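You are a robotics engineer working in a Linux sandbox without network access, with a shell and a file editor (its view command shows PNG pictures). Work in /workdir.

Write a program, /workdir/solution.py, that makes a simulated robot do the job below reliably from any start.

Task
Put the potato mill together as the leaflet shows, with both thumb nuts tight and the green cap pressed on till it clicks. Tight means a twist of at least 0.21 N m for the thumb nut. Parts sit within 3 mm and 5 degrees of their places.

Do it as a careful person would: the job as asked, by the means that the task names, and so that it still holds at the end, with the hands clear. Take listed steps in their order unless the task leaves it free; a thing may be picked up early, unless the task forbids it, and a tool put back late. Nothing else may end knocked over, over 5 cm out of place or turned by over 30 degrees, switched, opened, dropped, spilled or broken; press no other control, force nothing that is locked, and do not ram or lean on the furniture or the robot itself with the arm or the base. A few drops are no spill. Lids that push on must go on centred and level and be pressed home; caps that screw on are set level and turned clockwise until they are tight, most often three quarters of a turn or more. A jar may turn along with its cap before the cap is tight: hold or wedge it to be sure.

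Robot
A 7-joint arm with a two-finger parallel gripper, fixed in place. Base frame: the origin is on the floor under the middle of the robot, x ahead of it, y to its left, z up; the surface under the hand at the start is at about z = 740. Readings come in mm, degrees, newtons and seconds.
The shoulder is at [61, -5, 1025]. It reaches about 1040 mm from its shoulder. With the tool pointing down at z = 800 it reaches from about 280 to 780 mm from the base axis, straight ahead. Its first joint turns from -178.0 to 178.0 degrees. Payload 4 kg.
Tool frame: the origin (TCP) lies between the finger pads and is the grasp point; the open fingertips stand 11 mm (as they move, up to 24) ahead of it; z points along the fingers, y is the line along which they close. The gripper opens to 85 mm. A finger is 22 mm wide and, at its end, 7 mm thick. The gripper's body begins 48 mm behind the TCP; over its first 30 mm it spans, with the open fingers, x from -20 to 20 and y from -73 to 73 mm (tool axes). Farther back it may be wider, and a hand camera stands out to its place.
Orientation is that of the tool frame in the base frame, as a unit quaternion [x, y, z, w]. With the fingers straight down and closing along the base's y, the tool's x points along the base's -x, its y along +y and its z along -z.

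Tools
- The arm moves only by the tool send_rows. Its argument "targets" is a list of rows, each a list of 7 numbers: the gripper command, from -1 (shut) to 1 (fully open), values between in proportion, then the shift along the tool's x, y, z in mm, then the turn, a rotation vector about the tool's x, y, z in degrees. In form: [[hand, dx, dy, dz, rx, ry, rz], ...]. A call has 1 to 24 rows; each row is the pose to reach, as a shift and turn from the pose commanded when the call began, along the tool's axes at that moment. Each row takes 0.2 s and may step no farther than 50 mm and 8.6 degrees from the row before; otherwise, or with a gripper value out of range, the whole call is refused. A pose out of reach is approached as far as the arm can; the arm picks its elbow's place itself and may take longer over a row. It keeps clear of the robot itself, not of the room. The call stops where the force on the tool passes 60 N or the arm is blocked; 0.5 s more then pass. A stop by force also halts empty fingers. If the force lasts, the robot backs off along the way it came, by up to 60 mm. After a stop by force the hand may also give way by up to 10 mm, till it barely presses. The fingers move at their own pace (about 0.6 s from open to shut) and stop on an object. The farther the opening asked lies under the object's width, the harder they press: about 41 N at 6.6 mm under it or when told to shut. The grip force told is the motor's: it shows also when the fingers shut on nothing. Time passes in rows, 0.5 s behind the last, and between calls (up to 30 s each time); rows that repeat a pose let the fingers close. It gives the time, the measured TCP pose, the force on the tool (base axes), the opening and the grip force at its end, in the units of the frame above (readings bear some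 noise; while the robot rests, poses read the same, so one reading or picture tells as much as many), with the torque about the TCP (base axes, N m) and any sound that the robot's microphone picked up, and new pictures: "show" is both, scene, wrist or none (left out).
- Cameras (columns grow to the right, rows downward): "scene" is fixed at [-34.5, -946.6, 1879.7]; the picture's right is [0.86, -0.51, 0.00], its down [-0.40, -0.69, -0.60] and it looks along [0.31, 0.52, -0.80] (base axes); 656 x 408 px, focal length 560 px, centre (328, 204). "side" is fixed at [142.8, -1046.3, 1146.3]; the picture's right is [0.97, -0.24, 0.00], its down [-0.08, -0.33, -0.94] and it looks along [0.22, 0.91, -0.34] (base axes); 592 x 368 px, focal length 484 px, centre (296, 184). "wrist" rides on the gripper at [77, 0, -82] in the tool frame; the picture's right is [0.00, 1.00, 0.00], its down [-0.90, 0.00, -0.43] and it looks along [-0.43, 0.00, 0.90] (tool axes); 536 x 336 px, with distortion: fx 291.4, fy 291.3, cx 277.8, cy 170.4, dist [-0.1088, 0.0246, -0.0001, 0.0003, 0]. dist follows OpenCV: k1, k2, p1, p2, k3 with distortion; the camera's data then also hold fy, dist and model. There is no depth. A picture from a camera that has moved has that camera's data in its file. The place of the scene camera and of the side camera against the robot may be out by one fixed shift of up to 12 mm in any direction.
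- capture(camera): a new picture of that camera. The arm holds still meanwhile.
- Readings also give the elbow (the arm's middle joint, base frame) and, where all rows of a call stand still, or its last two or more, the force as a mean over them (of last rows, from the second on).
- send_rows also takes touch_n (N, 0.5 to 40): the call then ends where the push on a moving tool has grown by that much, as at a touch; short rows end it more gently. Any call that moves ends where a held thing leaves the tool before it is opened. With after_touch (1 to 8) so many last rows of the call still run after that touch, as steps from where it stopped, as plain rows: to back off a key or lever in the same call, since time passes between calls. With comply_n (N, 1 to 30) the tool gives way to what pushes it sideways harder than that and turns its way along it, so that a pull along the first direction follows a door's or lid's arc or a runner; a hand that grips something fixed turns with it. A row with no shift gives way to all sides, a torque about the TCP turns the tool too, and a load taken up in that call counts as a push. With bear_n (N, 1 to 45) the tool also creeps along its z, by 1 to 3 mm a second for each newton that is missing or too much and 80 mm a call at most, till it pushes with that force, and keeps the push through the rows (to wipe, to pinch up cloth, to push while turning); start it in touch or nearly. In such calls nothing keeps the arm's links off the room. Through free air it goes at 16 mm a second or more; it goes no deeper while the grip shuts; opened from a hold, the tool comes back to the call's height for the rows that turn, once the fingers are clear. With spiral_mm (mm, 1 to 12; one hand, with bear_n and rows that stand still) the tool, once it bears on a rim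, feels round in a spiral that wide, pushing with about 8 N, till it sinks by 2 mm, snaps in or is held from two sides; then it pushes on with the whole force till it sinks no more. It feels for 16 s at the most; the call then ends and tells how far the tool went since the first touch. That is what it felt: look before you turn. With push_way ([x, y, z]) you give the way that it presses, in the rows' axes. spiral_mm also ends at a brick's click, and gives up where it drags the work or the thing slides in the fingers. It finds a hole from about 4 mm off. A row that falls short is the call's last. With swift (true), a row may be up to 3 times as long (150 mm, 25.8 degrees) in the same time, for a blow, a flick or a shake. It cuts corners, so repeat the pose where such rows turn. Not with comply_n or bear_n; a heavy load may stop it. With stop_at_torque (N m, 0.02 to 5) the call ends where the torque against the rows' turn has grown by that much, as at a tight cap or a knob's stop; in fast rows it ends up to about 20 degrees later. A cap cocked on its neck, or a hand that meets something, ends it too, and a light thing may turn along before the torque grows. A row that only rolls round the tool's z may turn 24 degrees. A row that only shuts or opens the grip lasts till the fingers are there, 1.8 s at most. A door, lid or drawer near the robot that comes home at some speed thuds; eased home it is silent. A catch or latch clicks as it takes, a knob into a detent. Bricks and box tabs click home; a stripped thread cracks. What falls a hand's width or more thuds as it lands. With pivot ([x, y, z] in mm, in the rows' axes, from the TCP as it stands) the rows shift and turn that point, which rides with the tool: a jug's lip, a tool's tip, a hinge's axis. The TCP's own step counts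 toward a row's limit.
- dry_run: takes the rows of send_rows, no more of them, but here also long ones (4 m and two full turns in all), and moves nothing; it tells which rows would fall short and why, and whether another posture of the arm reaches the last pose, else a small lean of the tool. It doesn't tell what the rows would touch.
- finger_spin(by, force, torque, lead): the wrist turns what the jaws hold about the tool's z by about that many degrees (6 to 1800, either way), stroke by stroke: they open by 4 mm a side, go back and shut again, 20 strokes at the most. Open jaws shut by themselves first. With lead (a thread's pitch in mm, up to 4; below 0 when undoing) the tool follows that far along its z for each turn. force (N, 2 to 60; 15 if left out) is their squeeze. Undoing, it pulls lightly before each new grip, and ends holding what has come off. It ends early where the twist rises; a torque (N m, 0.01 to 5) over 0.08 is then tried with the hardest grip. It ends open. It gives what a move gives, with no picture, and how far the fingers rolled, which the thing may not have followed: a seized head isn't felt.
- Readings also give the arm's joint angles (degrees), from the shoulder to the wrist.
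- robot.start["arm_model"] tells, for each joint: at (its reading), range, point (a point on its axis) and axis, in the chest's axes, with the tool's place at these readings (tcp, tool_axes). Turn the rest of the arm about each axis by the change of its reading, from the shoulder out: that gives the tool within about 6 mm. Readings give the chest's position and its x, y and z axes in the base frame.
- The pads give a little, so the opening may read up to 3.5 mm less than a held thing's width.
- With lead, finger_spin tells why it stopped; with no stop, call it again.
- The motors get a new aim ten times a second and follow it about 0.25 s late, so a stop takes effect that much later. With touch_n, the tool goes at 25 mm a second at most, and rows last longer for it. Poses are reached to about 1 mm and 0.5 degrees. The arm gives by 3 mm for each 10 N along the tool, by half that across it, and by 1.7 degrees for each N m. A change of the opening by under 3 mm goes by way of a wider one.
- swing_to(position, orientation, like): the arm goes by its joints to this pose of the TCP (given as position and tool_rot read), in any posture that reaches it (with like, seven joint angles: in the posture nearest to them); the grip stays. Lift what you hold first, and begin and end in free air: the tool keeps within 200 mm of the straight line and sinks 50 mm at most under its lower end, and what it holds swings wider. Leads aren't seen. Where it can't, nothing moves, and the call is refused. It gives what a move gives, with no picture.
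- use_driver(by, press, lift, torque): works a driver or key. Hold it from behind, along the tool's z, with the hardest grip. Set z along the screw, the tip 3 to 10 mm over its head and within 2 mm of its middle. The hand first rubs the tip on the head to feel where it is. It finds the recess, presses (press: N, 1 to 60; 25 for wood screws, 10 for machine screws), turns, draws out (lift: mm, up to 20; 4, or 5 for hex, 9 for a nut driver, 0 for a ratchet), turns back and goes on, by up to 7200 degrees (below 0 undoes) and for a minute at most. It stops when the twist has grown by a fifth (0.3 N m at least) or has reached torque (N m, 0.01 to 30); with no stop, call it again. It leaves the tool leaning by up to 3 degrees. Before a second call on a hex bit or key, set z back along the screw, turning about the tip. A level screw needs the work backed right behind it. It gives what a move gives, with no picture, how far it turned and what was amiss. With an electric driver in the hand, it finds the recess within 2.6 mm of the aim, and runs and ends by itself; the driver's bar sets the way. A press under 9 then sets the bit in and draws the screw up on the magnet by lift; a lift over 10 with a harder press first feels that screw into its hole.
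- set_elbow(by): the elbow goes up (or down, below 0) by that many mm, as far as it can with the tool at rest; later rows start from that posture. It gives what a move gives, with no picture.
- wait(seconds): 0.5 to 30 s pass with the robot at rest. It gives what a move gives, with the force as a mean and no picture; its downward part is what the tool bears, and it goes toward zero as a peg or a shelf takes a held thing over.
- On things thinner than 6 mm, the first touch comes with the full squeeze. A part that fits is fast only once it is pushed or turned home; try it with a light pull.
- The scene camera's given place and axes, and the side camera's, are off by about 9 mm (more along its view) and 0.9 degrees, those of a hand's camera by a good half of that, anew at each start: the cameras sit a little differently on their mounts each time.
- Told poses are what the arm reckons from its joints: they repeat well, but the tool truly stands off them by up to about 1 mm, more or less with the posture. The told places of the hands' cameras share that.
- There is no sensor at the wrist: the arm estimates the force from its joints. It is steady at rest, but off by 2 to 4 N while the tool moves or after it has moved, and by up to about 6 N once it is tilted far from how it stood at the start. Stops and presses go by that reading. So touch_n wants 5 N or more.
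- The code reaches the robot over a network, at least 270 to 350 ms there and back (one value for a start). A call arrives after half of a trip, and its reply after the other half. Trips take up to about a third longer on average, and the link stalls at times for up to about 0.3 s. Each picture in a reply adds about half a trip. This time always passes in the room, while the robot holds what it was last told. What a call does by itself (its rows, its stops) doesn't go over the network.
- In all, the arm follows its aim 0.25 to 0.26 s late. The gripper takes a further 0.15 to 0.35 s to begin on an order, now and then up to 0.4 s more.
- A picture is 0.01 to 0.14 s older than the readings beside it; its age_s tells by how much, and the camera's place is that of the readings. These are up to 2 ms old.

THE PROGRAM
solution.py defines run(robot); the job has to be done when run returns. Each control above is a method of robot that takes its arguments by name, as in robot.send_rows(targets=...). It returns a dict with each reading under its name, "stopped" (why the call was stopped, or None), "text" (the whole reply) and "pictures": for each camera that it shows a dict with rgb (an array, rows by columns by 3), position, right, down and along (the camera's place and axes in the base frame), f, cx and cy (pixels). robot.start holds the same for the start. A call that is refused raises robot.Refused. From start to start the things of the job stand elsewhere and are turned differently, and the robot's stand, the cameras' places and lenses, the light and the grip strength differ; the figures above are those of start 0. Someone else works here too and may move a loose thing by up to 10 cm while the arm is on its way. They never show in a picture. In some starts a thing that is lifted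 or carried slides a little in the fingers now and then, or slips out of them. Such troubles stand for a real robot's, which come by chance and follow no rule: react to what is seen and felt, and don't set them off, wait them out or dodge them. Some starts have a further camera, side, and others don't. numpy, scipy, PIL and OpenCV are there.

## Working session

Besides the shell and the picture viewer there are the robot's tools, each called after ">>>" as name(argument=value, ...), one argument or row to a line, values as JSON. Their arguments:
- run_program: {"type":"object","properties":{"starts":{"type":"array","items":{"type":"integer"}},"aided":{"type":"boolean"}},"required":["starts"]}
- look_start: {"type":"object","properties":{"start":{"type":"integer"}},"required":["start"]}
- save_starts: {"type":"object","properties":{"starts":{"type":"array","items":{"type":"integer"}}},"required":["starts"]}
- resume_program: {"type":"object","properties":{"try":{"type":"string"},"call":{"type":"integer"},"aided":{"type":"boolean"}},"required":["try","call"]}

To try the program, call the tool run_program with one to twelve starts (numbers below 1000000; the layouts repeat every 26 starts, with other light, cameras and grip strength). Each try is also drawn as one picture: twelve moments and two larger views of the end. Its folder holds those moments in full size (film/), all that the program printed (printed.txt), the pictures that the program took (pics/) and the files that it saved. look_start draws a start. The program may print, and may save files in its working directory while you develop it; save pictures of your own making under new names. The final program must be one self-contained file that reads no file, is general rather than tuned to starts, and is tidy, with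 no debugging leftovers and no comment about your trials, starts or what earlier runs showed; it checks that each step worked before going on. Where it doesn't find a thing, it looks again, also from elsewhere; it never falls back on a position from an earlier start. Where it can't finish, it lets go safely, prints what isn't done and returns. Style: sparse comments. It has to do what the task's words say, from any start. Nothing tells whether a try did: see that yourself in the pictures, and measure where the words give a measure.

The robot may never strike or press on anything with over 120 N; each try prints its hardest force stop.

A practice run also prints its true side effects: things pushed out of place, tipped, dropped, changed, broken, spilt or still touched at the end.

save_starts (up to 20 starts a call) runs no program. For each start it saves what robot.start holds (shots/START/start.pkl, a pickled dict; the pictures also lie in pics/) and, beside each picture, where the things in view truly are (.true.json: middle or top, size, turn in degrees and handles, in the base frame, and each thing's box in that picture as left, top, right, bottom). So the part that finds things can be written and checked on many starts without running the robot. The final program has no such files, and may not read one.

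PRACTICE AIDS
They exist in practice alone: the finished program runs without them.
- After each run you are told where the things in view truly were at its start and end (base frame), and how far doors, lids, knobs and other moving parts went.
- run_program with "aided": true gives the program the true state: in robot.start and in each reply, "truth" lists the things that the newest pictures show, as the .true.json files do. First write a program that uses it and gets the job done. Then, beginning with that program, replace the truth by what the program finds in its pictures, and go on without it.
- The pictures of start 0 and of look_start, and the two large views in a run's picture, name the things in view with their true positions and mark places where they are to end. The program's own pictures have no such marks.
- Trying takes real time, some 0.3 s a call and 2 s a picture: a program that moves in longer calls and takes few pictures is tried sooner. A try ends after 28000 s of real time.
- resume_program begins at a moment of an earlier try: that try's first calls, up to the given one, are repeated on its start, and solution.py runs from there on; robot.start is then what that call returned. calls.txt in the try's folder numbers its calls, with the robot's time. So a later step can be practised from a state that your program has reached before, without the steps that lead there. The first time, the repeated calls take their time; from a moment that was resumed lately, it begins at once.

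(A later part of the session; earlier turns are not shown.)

```bash
cd /workdir; cat src/g_job.py
```

```text
# ---------------------------------------------------------------- knowing the table

# Kinds in the order in which they are looked for, the plainest first.
WAVES = [[BASE], [LEAFLET], [STAND], [BRIDGE], [SIEVE], [HOPPER], [BOWL], [CAP], [NUT, NUT, COLLAR], [CREAM, CREAM],
         [BLACK, BLACK], [CRANK], [SPINDLE]]

# Camera stops round a place: bearing from straight out, distance of the aim and of the eye, height, last joint.
OVERHEAD = [(0, 0, 0, 470, 0), (180, 80, 130, 470, 0), (90, 200, 80, 470, -90), (270, 200, 80, 470, 90)]
RING = [(45, 320, 190, 430, 0), (90, 320, 190, 430, -90), (135, 320, 190, 430, -90), (180, 150, 90, 430, -100),
        (225, 320, 190, 430, 0), (270, 320, 190, 430, 90), (315, 320, 190, 430, 90), (0, 100, 60, 430, 100)]
OUTER = [(300, 450, 240, 420, 0), (250, 450, 260, 420, 0), (200, 350, 230, 420, 90), (160, 350, 230, 420, -90),
         (110, 450, 260, 420, 0), (60, 450, 240, 420, 0)]
CLOSE = [(100, 0, 140, 350, -60), (180, 0, 100, 370, 0), (260, 0, 140, 350, 60)]


class Table:
    """Where the things are, and the looking that it takes to know."""

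    def __init__(self, arm):
        self.arm, self.things, self.outline = arm, [], None

    def one(self, kind):
        return next(t for t in self.things if t.kind is kind)

    def loose(self, kind):
        return [t for t in self.things if t.kind is kind and not t.placed]

    def missing(self, waves=WAVES):
        counts = collections.Counter(k for wave in waves for k in wave)
        return list((counts - collections.Counter(t.kind for t in self.things)).elements())

    def tour(self, place, stops):
        place = np.r_[place[:2], TABLE]
        for side, aim, eye, height, twist in stops:
            way, room = rz(bearing(place - SHOULDER) + side) @ X, Room(self.things)
            T = self.arm.viewpoint(place + aim * way, place + eye * way + height * Z, twist, room)
            if T is not None:
                self.arm.travel(T, room)
                yield self.arm.look()

    def identify(self, search, least, waves=WAVES, fallen=False, guess=None):
        for wave in waves:
            if self.missing([wave]):
                n = len(self.things)  # DEV
                search.find(self.missing([wave]), self.things, least, fallen, guess)
                for t in self.things[n:]: log('found', t.kind.name, np.array([f[:2] for f in search.found if f[2] is t][0]), error(self, t))  # DEV

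    def survey(self):
        """Finds the base, then everything round it, and calibrates the hand camera on what it sees."""
        arm, scene = self.arm, self.arm.robot.start["pictures"]["scene"]
        aim = scene["position"] + np.array(scene["along"]) * (TABLE - scene["position"][2]) / scene["along"][2]
        arm.move(shifted(arm.T, max(0, TABLE + 330 - arm.T[2, 3]) * Z))
        arm.set_fingers(0)
        for view in self.tour(aim, OVERHEAD):
            if not Search([view], aim, 420).find([BASE], self.things, 10):
                break
        else:
            raise Failed("the base was not found")
        base = self.one(BASE)
        views = [view, *self.tour(base.middle(), RING)]
        arm.mount = calibrate(views, [base], arm.mount, (12, 8, 5, 3, 2))
        self.identify(Search(views, base.middle(), 620), 10)
        level = [t for t in self.things if t.kind is not LEAFLET and t.T[2, 2] > .9995]
        arm.mount = calibrate(views, level, arm.mount, (3, 2, 1.5, 1.2))
        log('mount', arm.mount[:3, 3], turn_of(arm.mount[:3, :3]), [k.name for k in self.missing()]); np.save('mount.npy', arm.mount)  # DEV
        if self.missing():
            self.identify(Search(views + list(self.tour(base.middle(), OUTER)), base.middle(), 660), 5)
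        self.outline = np.vstack([t.cloud() for t in self.things if t.kind is not LEAFLET])

    def move_mill(self, T):
        """Takes T for the base's pose; what is mounted goes along."""
        change = T @ np.linalg.inv(self.one(BASE).T)
        for t in self.things:
            if t.placed or t.kind is BASE:
                t.T = change @ t.T

    def review(self, place, stops, reach):
        """Takes new pictures round a place and brings the things there up to date. Returns their Search."""
        self.arm.set_fingers(0)
        search, base = Search(list(self.tour(place, stops)), place, reach), self.one(BASE)
        rest = [t for t in self.things if t is not base and not t.placed]
        before = base.T
        if not search.holds(base, self.things) and not search.find([BASE], rest, 5):
            base.T = min((rest[-1].T @ S for S in HALVES), key=lambda T: norm((T - before)[:3, :3]))
        now, base.T = base.T, before
        self.move_mill(now)
        log('base now', (now - before)[:3, 3], error(self, base))  # DEV
        self.things = [t for t in self.things if t.placed or not t.kind.grips or search.holds(t, self.things)]
        return search

    def seek(self, kind, search=None):
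        """Looks for a lost part in the pictures at hand, then in new ones of the whole table."""
        for stops in (None, RING, OUTER + RING[::2]):
            if stops:
                search = self.review(self.one(BASE).middle(), stops, 660)
            known = list(self.things)
            if search:
                self.identify(search, 7, WAVES[3:], fallen=True)
            for thing in [t for t in self.things if t not in known]:
                self.inspect(thing)
            if kind not in self.missing():
                return

    def inspect(self, thing):
        """Finds a part anew in close pictures, taken from the side that the mill leaves open."""
        place = thing.middle()
        away = bearing(place - self.one(BASE).middle()) - bearing(place - SHOULDER)
        self.things = [t for t in self.things if t is not thing]
        search = self.review(place, [(away + a, 0, 150, 320, 0) for a in (-75, 0, 75)] + OVERHEAD[:1], 70)
        self.identify(search, 7, [wave for wave in WAVES if thing.kind in wave], True, thing)

    def refit(self, thing, views, leeway, reaches=(6, 4, 2.5, 1.5, 1.2), T=None, frame=np.eye(3)):
        """A thing's pose as the views show it, and how many of its edge points show and match."""
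        others = thing.neighbours(self.things)
        T = fit(thing.shape, thing.T if T is None else T, views, leeway, reaches, others, frame)
        return T, sum(v.support(thing.shape, T, others) for v in views)


# ---------------------------------------------------------------- the job

class Step:
    """A part's seat on the base. It goes on over `mate`, may be let go up to `slide` above the seat,
    and stays `proud` of it until it is driven home."""

    def __init__(self, kind, x, z, mate=BASE, slide=0, proud=0):
        self.kind, self.seat, self.mate, self.slide, self.proud = kind, pose([x, 0, z]), mate, slide, proud
        self.thing, self.done = None, False


def leaflet_steps():
    return [Step(BLACK, POST, 18, slide=48), Step(BLACK, -POST, 18, slide=48), Step(BOWL, 0, 18), Step(HOPPER, 0, 78),
            Step(SIEVE, 0, 82), Step(SPINDLE, 0, 85, SIEVE), Step(CREAM, POST, 86), Step(CREAM, -POST, 86),
            Step(COLLAR, 0, 113.3, SPINDLE), Step(BRIDGE, 0, 138), Step(NUT, POST, 150, proud=6.7),
            Step(NUT, -POST, 150, proud=6.7), Step(CRANK, 0, 154.5, SPINDLE), Step(CAP, 0, 168.5, SPINDLE, proud=2.5)]


# Degrees that run a nut down, and twists (N m): one that shows it to be tight, and one beyond which it is not driven.
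RUN_DOWN, TIGHT, FIRM = 2250, .24, .48


class Job(Table):
    def __init__(self, robot):
        super().__init__(Arm(robot))
        self.steps, self.plan, self.held, self.tried = leaflet_steps(), None, None, []

    def goals(self, step):
        seat = self.one(BASE).T @ step.seat
        if step.mate is not BASE:
            mate = self.one(step.mate).T
            seat[:2, 3] = apply(mate, (seat[2, 3] - mate[2, 3]) * Z)[:2]
            if step.kind is CRANK:
                seat[:3, :3] = rz(bearing(mate[:3, 0]))
        return [seat @ S for S in (HALVES if step.kind is CRANK else step.kind.turns)]

    def entry(self, step):
        """How far over its seat a part first meets what it goes on."""
        if step.kind in (BOWL, SIEVE):
            return 8
        mate = self.one(SPINDLE if step.kind is BRIDGE else step.mate)
        return mate.T[2, 3] + mate.kind.height - self.one(BASE).T[2, 3] - step.seat[2, 3]

    def hover(self, step):
        """How far over its seat a part is held for a look."""
        return max(self.entry(step), BASE.height - 30 * (step.mate is SIEVE) - step.seat[2, 3]) + 22

    def route(self, step, thing, room, shunned, spots, depth):
        """The cost of getting a part to its seat with up to `depth` stops on the table, and the moves for it."""
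        plan = plan_transfer(thing, self.goals(step), self.hover(step), room, step.slide, shunned)
        best = (plan.cost + 25 * (thing.kind in (SPINDLE, CRANK) and not thing.upright()), [plan]) if plan else (np.inf, [])
        for spot in spots if depth and best[0] > 22 else ():
            for first in plan_setting_down(thing, spot, room, shunned):
                if first.cost + 8 < best[0]:
                    cost, rest = self.route(step, Thing(step.kind, first.goal), room, shunned, [spot], depth - 1)
                    best = min(best, (first.cost + cost + 8, [first] + rest), key=lambda b: b[0])
            if best[0] < 45:
                break
        return best

    def choose(self, step, shunned):
        """The moves that bring the handiest part of a step's kind to its seat; none if there is no way."""
        rooms = {t: Room(self.things, t) for t in self.loose(step.kind)}
        for depth in range(4):
            routes = [self.route(step, t, room, shunned, depth and room.free_spots(step.kind, self.outline), depth)
                      for t, room in rooms.items()]
            cost, moves = min(routes, key=lambda b: b[0])
            if cost < (np.inf if depth else 22):
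                return moves
        return []

    def plan_aside(self, thing, planned=()):
        """The best move that takes a part to a free spot, clear also of the planned things."""
        spots = Room([*self.things, *planned], thing).free_spots(thing.kind, self.outline)
        plans = [p for spot in spots for p in plan_setting_down(thing, spot, Room(self.things, thing))]
        return min(plans, key=lambda p: p.cost, default=None)

    def plan_clearing(self, step):
        """A move that takes a part away before the growing mill walls it in, if one is needed."""
        base, index = self.one(BASE), self.steps.index(step)
        mill = [Thing(s.kind, base.T @ s.seat) for s in self.steps[:index]]
        later = [t for t in self.things if t.kind in [s.kind for s in self.steps[index:]] or not t.kind.grips]
        for thing in self.loose(step.kind):
            if norm((thing.middle() - base.middle())[:2]) < 250 and thing.upright():
                cost = hemmed(thing, later + mill)
                plan = cost > 24 and self.plan_aside(thing, mill)
                if plan and plan.cost < cost - 10:
                    return plan

    def plan_freeing(self, kind, shunned):
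        """A move that takes away a neighbour, if all parts of a kind are hemmed in and that helps."""
        cost, thing = min(((hemmed(t, self.things, shunned), t) for t in self.loose(kind)), key=lambda c: c[0])
        others = [t for t in self.things if t.kind.grips and not t.placed and t is not thing]
        for other in sorted(others, key=lambda t: norm(t.cloud() - thing.middle(), axis=1).min())[:3 * (cost > 32)]:
            if hemmed(thing, [t for t in self.things if t is not other]) < min(cost - 15, 45):
                plan = self.plan_aside(other)
                if plan and plan.cost < cost - 15:
                    return plan

    def pick(self):
        arm, thing, grip = self.arm, self.plan.thing, self.plan.grip
        thing.T = self.plan.start
        arm.set_fingers(grip.open)
        arm.travel(backed(thing.T @ grip.T, APPROACH), Room(self.things))
        seen, counts = self.refit(thing, [arm.look()], thing.leeway(4))
        moved = norm(apply(seen, grip.at) - apply(thing.T, grip.at))
        log('pick', thing.kind.name, 'lean', grip.lean, 'cost', self.plan.cost, 'support', share(counts), 'moved', moved, error(self, Thing(thing.kind, seen)))  # DEV
        if share(counts) < .45 or moved > 7:
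            raise Failed("it is not where it was")
        thing.T, T = seen, seen @ grip.T
        if arm.move(backed(T, 28), 16) or arm.move(T, 4, touch_n=9) and norm((arm.T - T)[:3, 3]) > 2:
            arm.move(backed(T, APPROACH), 16)
            raise Failed("the fingers met something")
        arm.set_fingers(0)
        log('width', arm.width, grip.width)  # DEV
        if arm.width < 1.5 or not -5 < arm.width - grip.width < 4:
            self.let_go()
            raise Failed("the grip missed it")
        self.held = inv(arm.T) @ thing.T
        self.held[1, 3] -= apply(self.held, grip.at)[1]
        arm.loaded, arm.gripped = True, arm.width
        low = thing.cloud()[:, 2].min()
        top = max(t.cloud()[:, 2].max() for t in self.things if t.placed or t.kind is BASE)
        arm.move(shifted(arm.T, max(35, (low > TABLE + 60) * (top + 12 - low)) * Z), 9)

    def let_go(self):
        self.arm.set_fingers(self.plan.grip.open)
        self.arm.move(backed(self.arm.T, 20), 8)
        self.arm.move(backed(self.arm.T, APPROACH - 20), 16)

    def check_grip(self, view):
        """Finds where the part sits in the fingers now; returns the share of its edges that show there."""
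        thing, tool = self.plan.thing, self.arm.T
        thing.T, across = tool @ self.held, tool[:3, 1]
        ahead = unit(np.cross(Z, across))
        down, sag = np.cross(ahead, across), 1 if thing.kind in (BOWL, HOPPER) else .3
        frame, leeway = np.c_[ahead, across, down], [.3 * sag + .15, .7, .4, sag, .25, sag]
        fits = [self.refit(thing, [view], leeway, frame=frame)]
        if share(fits[0][1]) < .85:
            pivot, field = pose(apply(thing.T, self.plan.grip.at)), [(view, blurred(edge_field(view), 2))]
            swung = [pivot @ pose(6 * down, turn(a * across)) @ inv(pivot) @ thing.T for a in range(-24, 25, 3)]
            ranked = scan(thing.shape, swung, field, np.array([down, .15 * ahead]), 10, 1)[:2]
            if thing.kind is BRIDGE:
                spun = [thing.T @ pose(R=rz(a)) for a in np.arange(-15, 16, 1.5)]
                ranked += scan(thing.shape, spun, field, np.array([down, .3 * ahead]), 6, 1)[:2]
            starts = [shifted(thing.T, d * down) for d in range(2, 15, 2)] + [r[1] for r in ranked]
            starts += [shifted(T, -6 * down) for T in swung[4:13] if thing.kind is SPINDLE]
            fits += [self.refit(thing, [view], leeway, (3, 2, 1.2), start, frame) for start in starts]
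        doubt = .004 if thing.kind is SPINDLE else .02
        T, counts = max(fits, key=lambda f: share(f[1]) + .08 * (f is fits[0])
                        - doubt * abs(turn_of(f[0][:3, :3] @ thing.T[:3, :3].T) @ across))
        log('in hand', share(fits[0][1]), share(counts), 'shift', (inv(tool) @ T - self.held)[:3, 3], 'turn', turn_of((inv(tool) @ T @ inv(self.held))[:3, :3]), error(self, Thing(thing.kind, T)))  # DEV
        if share(counts) > .3:
            thing.T, self.held = T, inv(tool) @ T
        return share(counts)

    def carry(self, T):
        thing = self.plan.thing
        self.arm.travel(T, Room(self.things, thing), Thing(thing.kind, self.held))

    def lay(self, goal):
        """Sets the held part down on the table."""
        arm = self.arm
        self.carry(shifted(goal @ inv(self.held), 35 * Z))
        self.check_grip(arm.look())
        T = goal @ inv(self.held)
        if not arm.move(shifted(T, 8 * Z), 5, touch_n=10):
            arm.move(shifted(T, -Z), 1.5, touch_n=8)
        self.plan.thing.T = goal
        self.let_go()

    def aim(self, step, goal, views):
        """Takes a picture of the held part over its place; returns the goal, made exact."""
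        views.append(self.arm.look())
        if self.check_grip(views[-1]) <= .3:
            raise Failed("it does not show in the fingers")
        mate, thing = self.one(step.mate), self.plan.thing
        views[-1].blockers.append((thing.shape, thing.T))
        leeway = {BASE: [2, 2, .7, .15, .15, 1], SIEVE: [1, 1, 0, 0, 0, 0], SPINDLE: [1, 1, 0, .7, .7, 4]}[step.mate]
        T, counts = self.refit(mate, views, leeway)
        log('mate', counts, (T - mate.T)[:3, 3], turn_of(T[:3, :3] @ mate.T[:3, :3].T), error(self, Thing(mate.kind, T)))  # DEV
        if counts[0] > 60 and share(counts) < .45:
            raise Failed("its place is not where it was")
        if counts[0] > 25 and step.mate is BASE:
            self.move_mill(T)
        elif counts[0] > 25:
            mate.T = T
        goal = min(self.goals(step), key=lambda G: norm(G - goal))
        release = shifted(goal @ inv(self.held), self.plan.release * Z)
        if posture(release) is None or Room(self.things, thing).gap(release, self.arm.width) < -1:
            raise Failed("it has slid too far in the fingers")
        return goal

    def lower(self, T, rise, end):
        """Feels the part on from `rise` to `end` over the tool pose T."""
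        self.arm.move(shifted(T, (rise + 4) * Z), 4)
        stages = [(max(rise - 7, end), 1.6, 10), (end + 6, 5, 18), (end, 2, 12)]
        for height, step, touch in stages:
            if self.arm.T[2, 3] - T[2, 3] > height + 1 and self.arm.move(shifted(T, height * Z), step, touch_n=touch):
                break

    def put(self, step):
        arm, goal, views = self.arm, self.plan.goal, []
        rise, hover = self.entry(step), self.hover(step)
        over = shifted(goal @ inv(self.held), hover * Z)
        ahead = unit(over[:3, 0] * [1, 1, 0])
        asides = [-22 * ahead] if step.kind.shape.radius < 40 else [30 * over[:3, 1]] * (step.kind is CRANK)
        self.carry(next((P for P in (shifted(over, d) for d in asides) if posture(P) is not None), over))
        goal = self.aim(step, goal, views)
        if rise + 30 < hover or step.kind is CRANK:
            arm.move(shifted(goal @ inv(self.held), hover * Z), 12)
        end, slack = max(self.plan.release, step.proud), np.clip((rise - step.proud) / 2.5, 2.7, 6)
        for nudge, feel in ((0, False), (0, True), (1.3, True), (-1.3, True)):
            arm.move(shifted(goal @ inv(self.held), (rise + 12) * Z), 12)
            goal = self.aim(step, goal, views)
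            tried = nudged(goal, np.r_[nudge * ahead, 0, 0, 2 * nudge * (step.kind is CRANK)])
            tried = shifted(tried, astray(step))  # DEV
            T = tried @ inv(self.held)
            self.lower(T, rise, end)
            log('down left', arm.T[2, 3] - T[2, 3] - end, 'rise', rise, (arm.T - T)[:2, 3], arm.reply['force'])  # DEV
            if feel and not self.plan.release and arm.T[2, 3] - T[2, 3] > end + slack:
                self.press(9, spiral_mm=4)
                log('felt', arm.T[2, 3] - T[2, 3] - end, (arm.T - T)[:2, 3], arm.reply['force'])  # DEV
            if arm.T[2, 3] - T[2, 3] < end + slack:
                break
            arm.move(shifted(arm.T, (goal[2, 3] + rise + 12 - (arm.T @ self.held)[2, 3]) * Z), 6)
        else:
            arm.move(shifted(arm.T, (hover - rise - 12) * Z), 12)
            raise Failed("it does not go on")
        thing = self.plan.thing
        thing.T = shifted(goal, np.r_[(arm.T - T)[:2, 3] / 2, step.proud])
        self.let_go()
        if step.kind is CAP:
            self.click(thing)
        elif not self.shows_seated(thing):
            raise Failed("it does not show in its place")
        thing.placed, step.thing = True, thing

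    @staticmethod
    def play(thing, rise=0):
        """The leeway of a part in its seat."""
        tilt = 2 * (thing.kind is CRANK)
        return [1, 1, rise, tilt, tilt, 2 * (thing.kind.turns is not ROUND)]

    def shows_seated(self, thing):
        T, counts = self.refit(thing, [self.arm.look()], self.play(thing), (4.5, 3, 2, 1.2))
        log('placed', share(counts), (T - thing.T)[:3, 3], error(self, Thing(thing.kind, T)))  # DEV
        if share(counts) < .42 or norm((T - thing.T)[:3, 3]) > 3.5:
            return False
        if thing.kind in (SIEVE, SPINDLE):
            thing.T = T
        return True

    def recover(self, step, baffled):
        """After trouble: puts back what is held, and finds out where the part and the mill are now.

        `step` is given if the part was on its way to its seat, where it may have ended up after all.
        """
        arm, thing = self.arm, self.plan.thing
        spot = thing.middle() if self.held is None else arm.T[:3, 3]
        if arm.loaded:
            try:
                self.lay(self.plan.start)
                self.review(spot, CLOSE, 260)
                return
            except Failed:
                if arm.loaded:
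                    raise
                spot = arm.T[:3, 3]
        off = np.full(3, np.inf) if step is None or self.held is None else (arm.T @ self.held - self.plan.goal)[:3, 3]
        if norm(off[:2]) < 15:
            arm.set_fingers(self.plan.grip.open)
            arm.move(shifted(arm.T, max(0, self.hover(step) - off[2]) * Z), 8)
        self.things = [t for t in self.things if t is not thing]
        search = self.review(spot, CLOSE, 260)
        if not (norm(off[:2]) < 80 and self.find_on_mill(step, thing, search)):
            self.seek(thing.kind, None if baffled else search)

    def find_on_mill(self, step, thing, search):
        """Looks for a part in its seat, then on the way down to it."""
        goal = min(self.goals(step), key=lambda G: norm(G - self.plan.goal))
        thing.T = seat = shifted(goal, step.proud * Z)
        views = [v for v in search.views if v.inside(v.pixels(thing.middle()))]
        if not views:
            return False
        thing.T = self.refit(thing, views, self.play(thing, 1), (2.5, 1.5, 1.2))[0]
        log('seated?', (thing.T - seat)[:3, 3], share(search.judge(thing, views, self.things)))  # DEV
        if share(search.judge(thing, views, self.things)) > .6 and norm((thing.T - seat)[:3, 3]) < 3:
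            thing.placed, step.thing = True, thing
        else:
            evidence, support, thing = search.perched(step.kind, goal, self.entry(step), self.things)
            log('perched?', evidence, support, thing and error(self, thing))  # DEV
            if support < .72 or evidence < 10:
                return False
        self.things.append(thing)
        return True

    def mount(self, step):
        shunned, doubted = [], False
        for _ in range(12):
            if not self.loose(step.kind):
                self.seek(step.kind)
            if not self.loose(step.kind):
                raise Failed("it was not found")
            freeing = self.plan_freeing(step.kind, shunned)
            moves = [freeing] if freeing else self.choose(step, shunned)
            if not moves and doubted:
                raise Failed("no grip was found for it")
            if not moves:
                shunned, doubted = [], True
                for thing in self.loose(step.kind):
                    self.inspect(thing)
                continue
            log('plan', [(m.thing.kind.name, round(m.grip.lean), round(m.cost)) for m in moves], moves[0].release)  # DEV
            self.attempt(moves[0], shunned, step if len(moves) == 1 and not freeing else None)
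            if step.thing:
                return
        raise Failed("it would not go into its place")

    def attempt(self, plan, shunned, step=None):
        """Carries out a move, to the step's seat if one is given and else to the table."""
        self.plan, self.held = plan, None
        try:
            self.pick()
            if step:
                self.put(step)
            else:
                self.lay(plan.goal)
        except Failed as why:
            print(f"{plan.thing.kind.name}: {why}")
            log('TROUBLE', why)  # DEV
            if self.held is None or self.arm.loaded and plan.grip in self.tried:
                shunned.append(plan.start @ plan.grip.T)
            self.tried.append(plan.grip)
            self.recover(step, self.held is None and len(shunned) > 2)

    def clear_site(self):
        for step in self.steps[2:]:
            for _ in range(3):
                plan = self.plan_clearing(step)
                if plan is None:
                    break
                log('clearing', step.kind.name, plan.cost, plan.goal[:3, 3])  # DEV
                self.attempt(plan, [])

    def press(self, force, **options):
        self.arm.send([self.arm.T] * 8, bear_n=force, push_way=(-self.arm.T[2, :3]).tolist(), **options)

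    def clicked(self):
        return max(map(self.arm.heard.rfind, ("snap", "click"))) > self.arm.heard.rfind("pop")

    def click(self, cap):
        """Presses the cap with the shut fingertips unless it has clicked already."""
        arm = self.arm
        for force in (20, 30, 44):
            if self.clicked():
                return
            tips = [cap.T @ S @ Grip(CAP.height * Z, 0, 0, lean).T for S in ROUND for lean in LEANS[:3]]
            T = min(tips, key=lambda T: strain(T) + 10 * (1 + T[2, 2]) ** .5)
            arm.set_fingers(0)
            arm.travel(shifted(T, 25 * Z), Room(self.things))
            if arm.move(shifted(T, -6 * Z), 2.5, touch_n=8):
                self.press(force)
            arm.move(shifted(arm.T, 60 * Z), 10)
        if not self.clicked():
            raise Failed("it did not click")

    def rewind(self, grip, path):
        self.arm.set_fingers(grip.open)
        self.arm.send(path[min(range(len(path)), key=lambda i: norm((path[i] - self.arm.T)[:3, :3]))::-1])

    def wind(self, grip, path, degrees):
        """Runs a nut down by strokes along the path, in a soft grip that slips once it is home."""
        for _ in range(int(degrees / norm(turn_of(path[0][:3, :3].T @ path[-1][:3, :3]))) + 1):
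            if self.arm.send(path + path[::-1], path[0], [grip.width - 3] * len(path) + [grip.open] * len(path)):
                self.rewind(grip, path)

    def wrench(self, grip, path, torque):
        """One slow stroke in the hardest grip; returns whether the nut took that torque."""
        self.arm.set_fingers(0)
        rows = [T for A, B in zip(path, path[1:]) for T in steps(A, B, 20, 4.1)]
        stopped = self.arm.send(rows[:22], path[0], stop_at_torque=torque)
        log('wrench', torque, (stopped or '')[:30], self.arm.reply['wrist_torque'][2], self.arm.reply['gripper_force'])  # DEV
        self.rewind(grip, path)
        return "torque" in (stopped or "")

    def snug(self, grip, path):
        """Tightens a nut that is home. A weak grip slips before FIRM, yet each of its strokes gains a little."""
        taken = 0
        for _ in range(14):
            taken += self.wrench(grip, path, FIRM)
            if taken == 3:
                return True
        return sum(self.wrench(grip, path, TIGHT) for _ in range(4)) >= 2

    def tighten(self, step):
        arm, nut = self.arm, step.thing
        nut.T = self.goals(step)[0]
        grip, path = plan_stroke(nut, Room(self.things, nut))
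        log('stroke', grip.lean, len(path), posture(path[0]), posture(path[-1]))  # DEV
        for degrees in (RUN_DOWN, 700, RUN_DOWN):
            arm.set_fingers(grip.open)
            arm.travel(backed(path[0], 45), Room(self.things))
            if arm.move(shifted(path[0], 5 * Z), 5, touch_n=10):
                raise Failed("the fingers met something")
            arm.move(path[0], 2, touch_n=10)
            self.wind(grip, path, degrees)
            tight = self.snug(grip, path[0 if grip.lean else max(0, len(path) - 6) // 2:])
            arm.move(backed(arm.T, APPROACH), 12)
            if self.shows_seated(nut) and tight:
                return
        raise Failed("it is not tight on the bridge")

    def perform(self, step):
        log('=====', step.kind.name, self.arm.robot.n, dump(self))  # DEV
        self.arm.heard = ""
        self.mount(step)
        if step.kind is NUT:
            self.tighten(step)
        if step.kind is CAP:
            self.click(step.thing)
        step.done = True

    def withdraw(self):
        """Sets down what is still held, and takes the hand up and away."""
        arm = self.arm
        if arm.loaded:
            try:
                self.lay(self.plan.start)
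            except Failed:
                if arm.loaded:
                    arm.move(shifted(arm.T, (TABLE - arm.T[2, 3]) * Z), 5, touch_n=8)
                    self.let_go()
        elif arm.width > arm.asked + 1:
            arm.set_fingers(arm.width + 10)
        arm.move(shifted(arm.T, max(0, TABLE + 310 - arm.T[2, 3]) * Z), 20)


def run(robot):
    job = Job(robot)
    try:
        job.survey()
        job.clear_site()
        for step in job.steps:
            job.perform(step)
        print("The mill is put together: both nuts are tight and the cap has clicked.")
    except Exception as why:
        left = [step.kind.name for step in job.steps if not step.done]
        print(f"Stopped at the {left[0]}: {why}. Not done: {', '.join(left)}.")
    try:
        job.withdraw()
    except Failed as why:
        print(f"The hand could not be taken clear: {why}")
```

```bash
cd /workdir; cat src/a_geom.py src/b_parts.py
```

```text
"""Assembles the potato mill. Lengths are in mm, angles in degrees, poses are 4x4 matrices."""
import collections
import copy
import itertools

import cv2
import numpy as np
from scipy import ndimage
from scipy.spatial import ConvexHull
from scipy.spatial.transform import Rotation

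X, Y, Z = np.eye(3)
norm = np.linalg.norm


class Failed(Exception):
    pass


# ---------------------------------------------------------------- geometry

def unit(v):
    v = np.asarray(v, float)
    return v / (norm(v, axis=-1, keepdims=True) + 1e-12)


def turn(vec):
    return cv2.Rodrigues(np.radians(np.asarray(vec, float)))[0]


def turn_of(R):
    return Rotation.from_matrix(R).as_rotvec(degrees=True)


def rx(a):
    return turn([a, 0, 0])


def ry(a):
    return turn([0, a, 0])


def rz(a):
    return turn([0, 0, a])


def pose(p=(0, 0, 0), R=None):
    T = np.eye(4)
    T[:3, 3] = p
    if R is not None:
        T[:3, :3] = R
    return T


def inv(T):
    return pose(-T[:3, :3].T @ T[:3, 3], T[:3, :3].T)


def apply(T, P):
    return np.asarray(P, float) @ T[:3, :3].T + T[:3, 3]


def shifted(T, d):
    return pose(d) @ T


def nudged(T, x):
    """T shifted by x[:3] and turned about its own origin by x[3:], in the outer axes."""
    return pose(T[:3, 3] + x[:3], turn(x[3:]) @ T[:3, :3])


def bearing(v):
    return np.degrees(np.arctan2(v[1], v[0]))


def angle(a, b):
    return np.degrees(np.arccos(np.clip(unit(a) @ unit(b), -1, 1)))


def wrap(a, period=360):
    return (a + period / 2) % period - period / 2


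def align(a, b):
    """The smallest turn that takes direction a to b."""
    axis = np.cross(a, b)
    return turn(unit(axis if norm(axis) > 1e-9 else np.cross(a, [.6, .8, 0])) * angle(a, b))


def spread(length, step, most=400):
    n = int(np.clip(length / step, 1, most))
    return (np.arange(n) + .5) / n


class Lathe:
    """A profile of (radius, height) points, turned about an upright axis."""

    def __init__(self, profile, x=0, y=0):
        p = np.array(profile, float)
        self.a, self.b, self.at = p[:-1], p[1:], x * X + y * Y
        way = unit(self.b - self.a)
        sharp = (way * np.roll(way, 1, 0)).sum(1) < .9
        self.rings = [r for r in np.vstack([self.a[sharp], p[-1:][:int(any(p[0] != p[-1]))]]) if r[0] > 0]
        rise = np.where(self.b[:, 1] == self.a[:, 1], .005, self.b[:, 1] - self.a[:, 1])
        self.rise, self.slope = rise, (self.b[:, 0] - self.a[:, 0]) / rise

    def blocks(self, P, D, far):
        P = P - self.at
        r, k = self.a[:, 0] + self.slope * (P[:, 2:] - self.a[:, 1]), self.slope * D[:, 2:]
        a = (D[:, :2] ** 2).sum(1)[:, None] - k * k + 1e-12
        b = (P[:, :2] * D[:, :2]).sum(1)[:, None] - r * k
        disc = b * b - a * ((P[:, :2] ** 2).sum(1)[:, None] - r * r)
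        t = (-b + np.sqrt(abs(disc)) * np.array([1, -1])[:, None, None]) / a
        s = (P[:, 2:] + t * D[:, 2:] - self.a[:, 1]) / self.rise
        return ((disc > 0) & (t > .4) & (t < far[:, None]) & (s >= 0) & (s <= 1)).any((0, 2))

    def edges(self, eye, step):
        P, T = [], []
        for r, z in self.rings:
            t = 2 * np.pi * spread(2 * np.pi * r, step, 70)
            P.append(np.c_[r * np.cos(t), r * np.sin(t), z + 0 * t])
            T.append(np.c_[-np.sin(t), np.cos(t), 0 * t])
        e = eye - self.at
        for a, b, k in zip(self.a, self.b, self.slope):
            c = (a[0] + k * (e[2] - a[1])) / (norm(e[:2]) + 1e-9)
            if abs(c) < .99 and norm(b - a) > step:
                s = a + (b - a) * spread(norm(b - a), step, 30)[:, None]
                for t in np.arctan2(e[1], e[0]) + np.arccos(c) * np.array([1, -1]):
                    M = np.array([[np.cos(t), np.sin(t), 0], Z])
                    P.append(s @ M)
                    T.append(np.tile(unit(b - a) @ M, (len(s), 1)))
        return np.vstack(P) + self.at, np.vstack(T)

    def skin(self, step):
        out = []
        for a, b in zip(self.a, self.b):
            for r, z in np.linspace(a, b, int(norm(b - a) / step) + 2):
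                t = 2 * np.pi * spread(2 * np.pi * r, min(step, r + .1))
                out.append(np.c_[r * np.cos(t), r * np.sin(t), z + 0 * t])
        return np.vstack(out) + self.at

    def covers(self, P):
        r = norm((P - self.at)[:, :2], axis=1)
        z = np.r_[self.a[:, 1], self.b[:, 1]]
        return (r < self.a[:, 0].max() - .2) & (P[:, 2] > z.min() - .1) & (P[:, 2] < z.max() + .1)


class Box:
    def __init__(self, centre, size, R=None, rounding=0):
        self.T, self.half, self.rounding = pose(centre, R), np.array(size) / 2, rounding

    def local(self, P):
        return (P - self.T[:3, 3]) @ self.T[:3, :3]

    def blocks(self, P, D, far):
        P, D = self.local(P), D @ self.T[:3, :3] + 1e-12
        half = self.half - .45 * self.rounding
        t0, t1 = (-half - P) / D, (half - P) / D
        return np.minimum(np.maximum(t0, t1).min(1), far) > np.maximum(np.minimum(t0, t1).max(1), 0) + .2

    def edges(self, eye, step):
        P, T = [], []
        for i, u, v in itertools.product(range(3), (-1, 1), (-1, 1)):
            s = 2 * spread(2 * self.half[i], step, 40) - 1
            edge = np.roll(np.c_[s, u + 0 * s, v + 0 * s], i, 1) * (self.half - self.rounding)
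            if self.rounding:
                out = unit(np.cross(np.eye(3)[i], self.local(eye) - edge))
                facing = np.sign(out * np.roll([0, u, v], i)).sum(1, keepdims=True)
                edge += self.rounding * out * np.trunc(facing / 2)
            P.append(edge)
            T.append(np.tile(self.T[:3, i], (len(s), 1)))
        return apply(self.T, np.vstack(P)), np.vstack(T)

    def skin(self, step):
        axes = [np.linspace(-h, h, int(2 * h / step) + 2) for h in self.half]
        P = np.stack(np.meshgrid(*axes), -1).reshape(-1, 3)
        return apply(self.T, P[(abs(P) > self.half - 1e-6).any(1)])

    def covers(self, P):
        return (abs(self.local(P)) < self.half + .1).all(1)

    def gap(self, P):
        d = abs(self.local(P)) - self.half
        return norm(np.maximum(d, 0), axis=1) + np.minimum(d.max(1), 0)


class Shape:
    def __init__(self, *solids):
        self.solids = solids
        self.cloud = np.vstack([s.skin(5) for s in solids])
        self.middle = (self.cloud.min(0) + self.cloud.max(0)) / 2
        self.radius = norm(self.cloud - self.middle, axis=1).max()

    def hides(self, P, eye):
        return np.any([s.blocks(P, unit(eye - P), norm(eye - P, axis=1)) for s in self.solids], 0)

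    def edges(self, eye, step):
        """Points and tangents of the edges and outlines that show from eye."""
        found = []
        for s in self.solids:
            P, T = s.edges(eye, step)
            keep = ~np.any([o.covers(P) & (o is not s) for o in self.solids], 0)
            found.append(np.c_[P, T][keep])
        found = np.vstack(found)
        found = found[~self.hides(found[:, :3], eye)]
        return found[:, :3], found[:, 3:]


def tube(outer, bore, height, bevel=1., x=0, z=0):
    top = z + height
    inside = [(bore, top - bevel), (bore, z + bevel)] if bevel else []
    return Lathe([(bore + bevel, z), (outer, z), (outer, top), (bore + bevel, top), *inside, (bore + bevel, z)], x)


def rod(radius, low, high, x=0, y=0):
    return Lathe([(0, low), (radius, low), (radius, high), (0, high)], x, y)


# ---------------------------------------------------------------- the hand

DOWN = np.diag([-1., 1, -1])
CAMERA = pose([76.8, 0, -81.6], np.array([[0, 1, 0], [-.9026, 0, -.4303], [-.4303, 0, .9026]]).T)


def fingertip(width):
    return np.sqrt(57.15 ** 2 - (width / 2 - 5.2) ** 2) - 32.9


def hand_spans(width):
    """Lowest and highest corner of the boxes that hold the hand's +y half, fingers first."""
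    y, z = width / 2, fingertip(width)
    return np.array([[(-11, y, z - 38), (11, y + 7.5, z)],
                     [(-7, y, z - 38), (7, y + 9, z - 14)],
                     [(-13, y, z - 50), (13, y + 15, z - 39)],
                     [(-21, y, z - 66), (21, y + 34, z - 47)],
                     [(-22, 0, -100), (22, 74, -47)],
                     [(-40, 0, -150), (40, 45, -73)],
                     [(-64, 0, -117), (103, 20, -73)],
                     [(28, 0, -167), (82, 48, -133)],
                     [(-50, 0, -350), (50, 50, -140)]], float)


def fingers(width):
    """What the hand camera sees of them."""
    pieces = [((3.7, -20.5), (23, 8, 35), 0), ((9, -27), (16, 9, 38), 0), ((8, -57), (30, 16, 38), 0),
              ((30, -66), (28, 50, 20), -40)]
    return Shape(*[Box([0, k * (width / 2 + y), fingertip(width) + z], size, rx(k * slant))
                   for (y, z), size, slant in pieces for k in (1, -1)])


# ---------------------------------------------------------------- the parts

TABLE = 740.
POST = 94.
ROUND = [pose(R=rz(a)) for a in range(0, 360, 15)]
HALVES = [pose(), pose(R=rz(180))]
LEANS = (0, 12, -12, 24, -24, 36, -36, 48, -48)


class Grip:
    """The tool's pose on a part, with the fingertips `depth` beyond the point `at`."""

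    def __init__(self, at, width, depth, lean=0, roll=0, yaw=0, cost=0., spare=14):
        R = rx(roll) @ ry(lean) @ DOWN
        self.T = pose(R=rz(yaw)) @ pose(at - R[:, 2] * (fingertip(width) - depth), R)
        self.at, self.width, self.open = rz(yaw) @ at, width, width + spare
        self.lean, self.cost = lean, cost + abs(wrap(lean, 180)) / 12

    def narrowed(self):
        """The same for tight places, with the fingers opened less and not as deep."""
        grip = copy.copy(self)
        grip.T, grip.open, grip.cost = self.T @ pose(-1.5 * Z), self.open - 7, self.cost + 7
        return grip


def grips_at(at, width, depth, yaws=(0,), leans=LEANS, **more):
    """Grips at several leans, each with the fingers' lowest corner `depth` under `at`."""
    return [Grip(np.array(at, float), width, (depth - 11 * abs(np.sin(a))) / np.cos(a), np.degrees(a), yaw=yaw, **more)
            for a in np.radians(leans) for yaw in yaws]


def tipping_grips(height, width, yaws=(0,), leans=(45, -45)):
    """Slanted grips that clear the table whether the part stands or lies."""
    return [Grip(height * Z, width, -.5, lean, yaw=yaw, cost=2) for lean in leans for yaw in yaws]


def side_grips(height, width, depth, yaws=(0,), leans=LEANS[:5], cost=0):
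    """Grips from above on a part that lies on its side."""
    return [Grip(height * Z, width, depth - abs(off) / 5.5, side + off, yaw=yaw, cost=cost + abs(off) / 12 - 5)
            for side in (90, -90) for off in leans for yaw in yaws]


def sleeve_grips(length, width):
    height = length - min(10, .3 * length)
    return (grips_at(height * Z, width, 13) + tipping_grips(height, width) + side_grips(length / 2, width, 7)
            + side_grips(length - 8, width, 7, leans=LEANS[:7], cost=9))


def knob_grips(height, width, depth, top):
    """For a squat part, which may also lie on its side or its head; the slanted ones just clear the table each way."""
    grips = grips_at(height * Z, width, depth) + side_grips(height, width, 7) + [Grip(height * Z, width, 2.5, 180)]
    for lean in (36, 45, 54, 126, 135, 144):
        sin, cos = np.sin(np.radians(lean)), abs(np.cos(np.radians(lean)))
        reach = (width / 2 - 1.8 - 11 * cos) / sin
        up = 1.8 + 11 * sin + reach * cos
        grips += [Grip((up if lean < 90 else top - up) * Z, width, reach, k * lean, cost=2) for k in (1, -1)]
    return grips


def rim_grips(radius, height, slant, yaws=(0,)):
    return [g for k in (1, -1) for g in grips_at([0, k * radius, height], 3, 11, yaws, LEANS[:7], roll=-k * slant,
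                                                 spare=17)]


# Colour tests on the logs of brightness (l), red over green (a) and green over blue (b), all 0 for the table.
TINTS = {
    "red": lambda l, a, b: (a > .25) & (b < .45 * a),
    "green": lambda l, a, b: a < -.12,
    "brass": lambda l, a, b: (b > .18) & (a < .55 * b) | (l > .2) & (a < .01) & (b > .05),
    "cream": lambda l, a, b: (b > .08) & (b < .42) & (a < .68 * b) & (l > -1.4),
    "wood": lambda l, a, b: (a > .14) & (b > .8 * a) & (b < 1.9 * a),
    "black": lambda l, a, b: (l < -.65) & (a < .2 - .08 * l) & (b < .15 - .08 * l) | (l < -2) & (a < .75),
    "grey": lambda l, a, b: (abs(a) < .15) & (abs(b) < .09) & (l > -1.6),
    "paper": lambda l, a, b: (b > .025) & (b < .12) & (l > -.6),
}


class Kind:
    """`turns` are the poses that leave a part looking the same, `rests` the tilts (about x) at which it can lie."""

    def __init__(self, name, tint, shape, turns=(pose(),), grips=(), rests=(), flips=False, roll=0):
        self.name, self.tint, self.shape, self.turns, self.roll = name, tint, shape, turns, roll
        self.grips = [*grips, *(g.narrowed() for g in grips)]
        self.height, self.rests = shape.cloud[:, 2].max(), (0, *rests)
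        self.flips = [pose(), pose(self.height * Z, rx(180))][:1 + flips]

    def lying(self, spot, tilt, yaw):
        """The pose with the part's middle over a spot on a surface."""
        R = rz(yaw) @ rx(tilt) @ rz(self.roll * (tilt != 0))
        return pose(spot - R @ self.shape.middle * [1, 1, 0] - (self.shape.cloud @ R[2]).min() * Z, R)

    def yaws(self, tilt, step):
        if tilt % 180 == 0 and self.turns is ROUND:
            return [0]
        same = len(self.flips) > 1 or tilt % 180 == 0 and self.turns is HALVES
        return np.arange(0, 180 if same else 360, step)


FINE = range(0, 180, 10)
BASE = Kind("base", "red", Shape(
    Box(11 * Z, [234.5, 139.5, 14], rounding=3.7), tube(50, 46.3, 6.3, 0, z=18), rod(2, 0, 4),
    *[Lathe([(4, 18), (4, 160), (3, 162), (0, 162)], x) for x in (POST, -POST)]), HALVES)
BLACK = Kind("black sleeve", "black", Shape(tube(10, 4.4, 60)), ROUND, sleeve_grips(60, 20), [90], True)
CREAM = Kind("cream sleeve", "cream", Shape(tube(10, 4.4, 52)), ROUND, sleeve_grips(52, 20), [90], True)
COLLAR = Kind("brass collar", "brass", Shape(tube(11.25, 6.2, 24)), ROUND, sleeve_grips(24, 22.4), [90], True)
BOWL = Kind("bowl", "grey", Shape(
    Lathe([(0, 0), (41, 0), (57, 28.6), (60, 52), (57.5, 52), (54.3, 29.4), (38.8, 3.3), (0, 3.3)])),
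    ROUND, rim_grips(57.8, 45, 7.3), [180])
HOPPER = Kind("hopper", "grey", Shape(
    Lathe([(39.5, 0), (50, 0), (50, 10), (69, 52), (65.5, 52), (47.8, 10), (47.8, 4), (39.5, 4), (39.5, 0)]),
    *[s for k in (1, -1) for s in (tube(13, 4.7, 8, 1.2, k * POST), Box([k * 68, 0, 4], [36, 20, 8]))]),
    HALVES, rim_grips(64, 45, 24, range(-60, 61, 15)))
SIEVE = Kind("sieve disc", "grey", Shape(tube(46, 4.4, 3, 0), tube(11, 4.4, 16, 1.6, z=3)), ROUND,
             grips_at(13 * Z, 22, 8))
SPINDLE = Kind("spindle", "grey", Shape(
    Lathe([(0, 0), (3, 0), (4, 2), (4, 16.3), (0, 16.3)]), rod(11.9, 16.3, 28.2), rod(5.9, 28.2, 69.5),
    Box(76.4 * Z, [7.8, 7.8, 13.8]), Lathe([(0, 83.3), (3, 83.3), (3, 93.5), (2.1, 95), (0, 95)]),
    *[Box([k * 27.5, 0, 13.3], [28.2, 29.4, 2.3], rx(k * 42.4)) for k in (1, -1)]),
    HALVES, grips_at(55 * Z, 12, 13, FINE) + tipping_grips(41, 12, FINE[7:12], (45, -45, 51, -51))
    + side_grips(43, 12, 6, FINE[7:12]) + side_grips(57, 12, 4, FINE[7:12]), [97.8], roll=-2)
BRIDGE = Kind("bridge", "red", Shape(
    tube(17, 6.6, 12, 1.8),
    *[s for k in (1, -1) for s in (tube(14, 4.5, 12, 1.8, k * POST), Box([k * 48, 0, 6], [72, 17, 12]))]),
    HALVES, grips_at([42, 0, 6], 17, 4) + grips_at([-42, 0, 6], 17, 4, cost=2)
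    + grips_at(6 * Z, 34, 4, (30, -30, 45, -45), cost=4), flips=True)
NUT = Kind("thumb nut", "brass", Shape(tube(8.5, 4.3, 4.4, 0), tube(14.6, 4.3, 10.6, z=4.4)), ROUND,
           knob_grips(10, 29, 7, 15), [180, 90])
CRANK = Kind("crank", "grey", Shape(
    Box(7 * Z, [21.5, 21.5, 14]), Box(5 * Z, [104, 12, 10]), rod(10.7, 0, 17, -52),
    Lathe([(0, 0), (8.8, 0), (8.8, 14), (6.3, 26), (10.9, 39.5), (6, 50), (0, 50)], 52)),
    grips=grips_at(7 * Z, 21.5, 5) + grips_at(7 * Z, 21.5, 5, (180,), cost=1.5)
    + [Grip(rz(-a) @ [52, 0, 39.5], 21.8, 0, lean, yaw=a, cost=22) for a in (90, -90) for lean in (38, -38, 52, -52)]
    + [g for roll in (90, -90) for g in grips_at(7 * Z, 14, 7, (0, 180), LEANS[:5], roll=roll, cost=2)],
    rests=[90, -90])
CAP = Kind("cap", "green", Shape(Lathe([(0, 12), (3.2, 12), (3.2, 0), (9.85, 0), (9.85, 15), (8.5, 17), (4, 18), (0, 18)])),
           ROUND, knob_grips(9, 20, 6.5, 18), [180, 90])
STAND = Kind("parts stand", "wood", Shape(
    Box(5 * Z, [200, 125, 10]), Lathe([(9.5, 10), (9.5, 23), (4.4, 23), (4.4, 10)], -44.5, -27),
    *[rod(3.4, 10, 32, x, 37.5) for x in (-75, -25, 25, 75)]))
LEAFLET = Kind("leaflet", "paper", Shape(
    Box([0, -19, 132.7], [420, 3, 301], rx(-29)), Box([0, -27.3, 121.4], [408, .1, 264.5], rx(-29)),
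    Box([152.7, -73.5, 38.8], [93, .1, 55.5], rx(-29)), Box([0, 45, 65], [4, 100, 130])))


# The height of the surfaces on which other things can lie.
DECKS = {STAND: 10, BRIDGE: 12, BASE: 18, BOWL: 3.3, SIEVE: 3}


class Thing:
    def __init__(self, kind, T):
        self.kind, self.shape, self.T, self.placed = kind, kind.shape, T, False

    def cloud(self):
        return apply(self.T, self.shape.cloud)

    def middle(self):
        return apply(self.T, self.shape.middle)

    def neighbours(self, things):
        return [(t.shape, t.T) for t in things
                if t is not self and norm(t.middle() - self.middle()) < t.shape.radius + self.shape.radius + 90]

    def upright(self):
        return max((self.T @ F)[2, 2] for F in self.kind.flips) > .9

    def leeway(self, mm):
        """How far each shift and turn may be off for a thing at rest."""
        return [mm, mm, 0, 0, 0, 0 if self.kind.turns is ROUND and abs(self.T[2, 2]) > .99 else mm]
```

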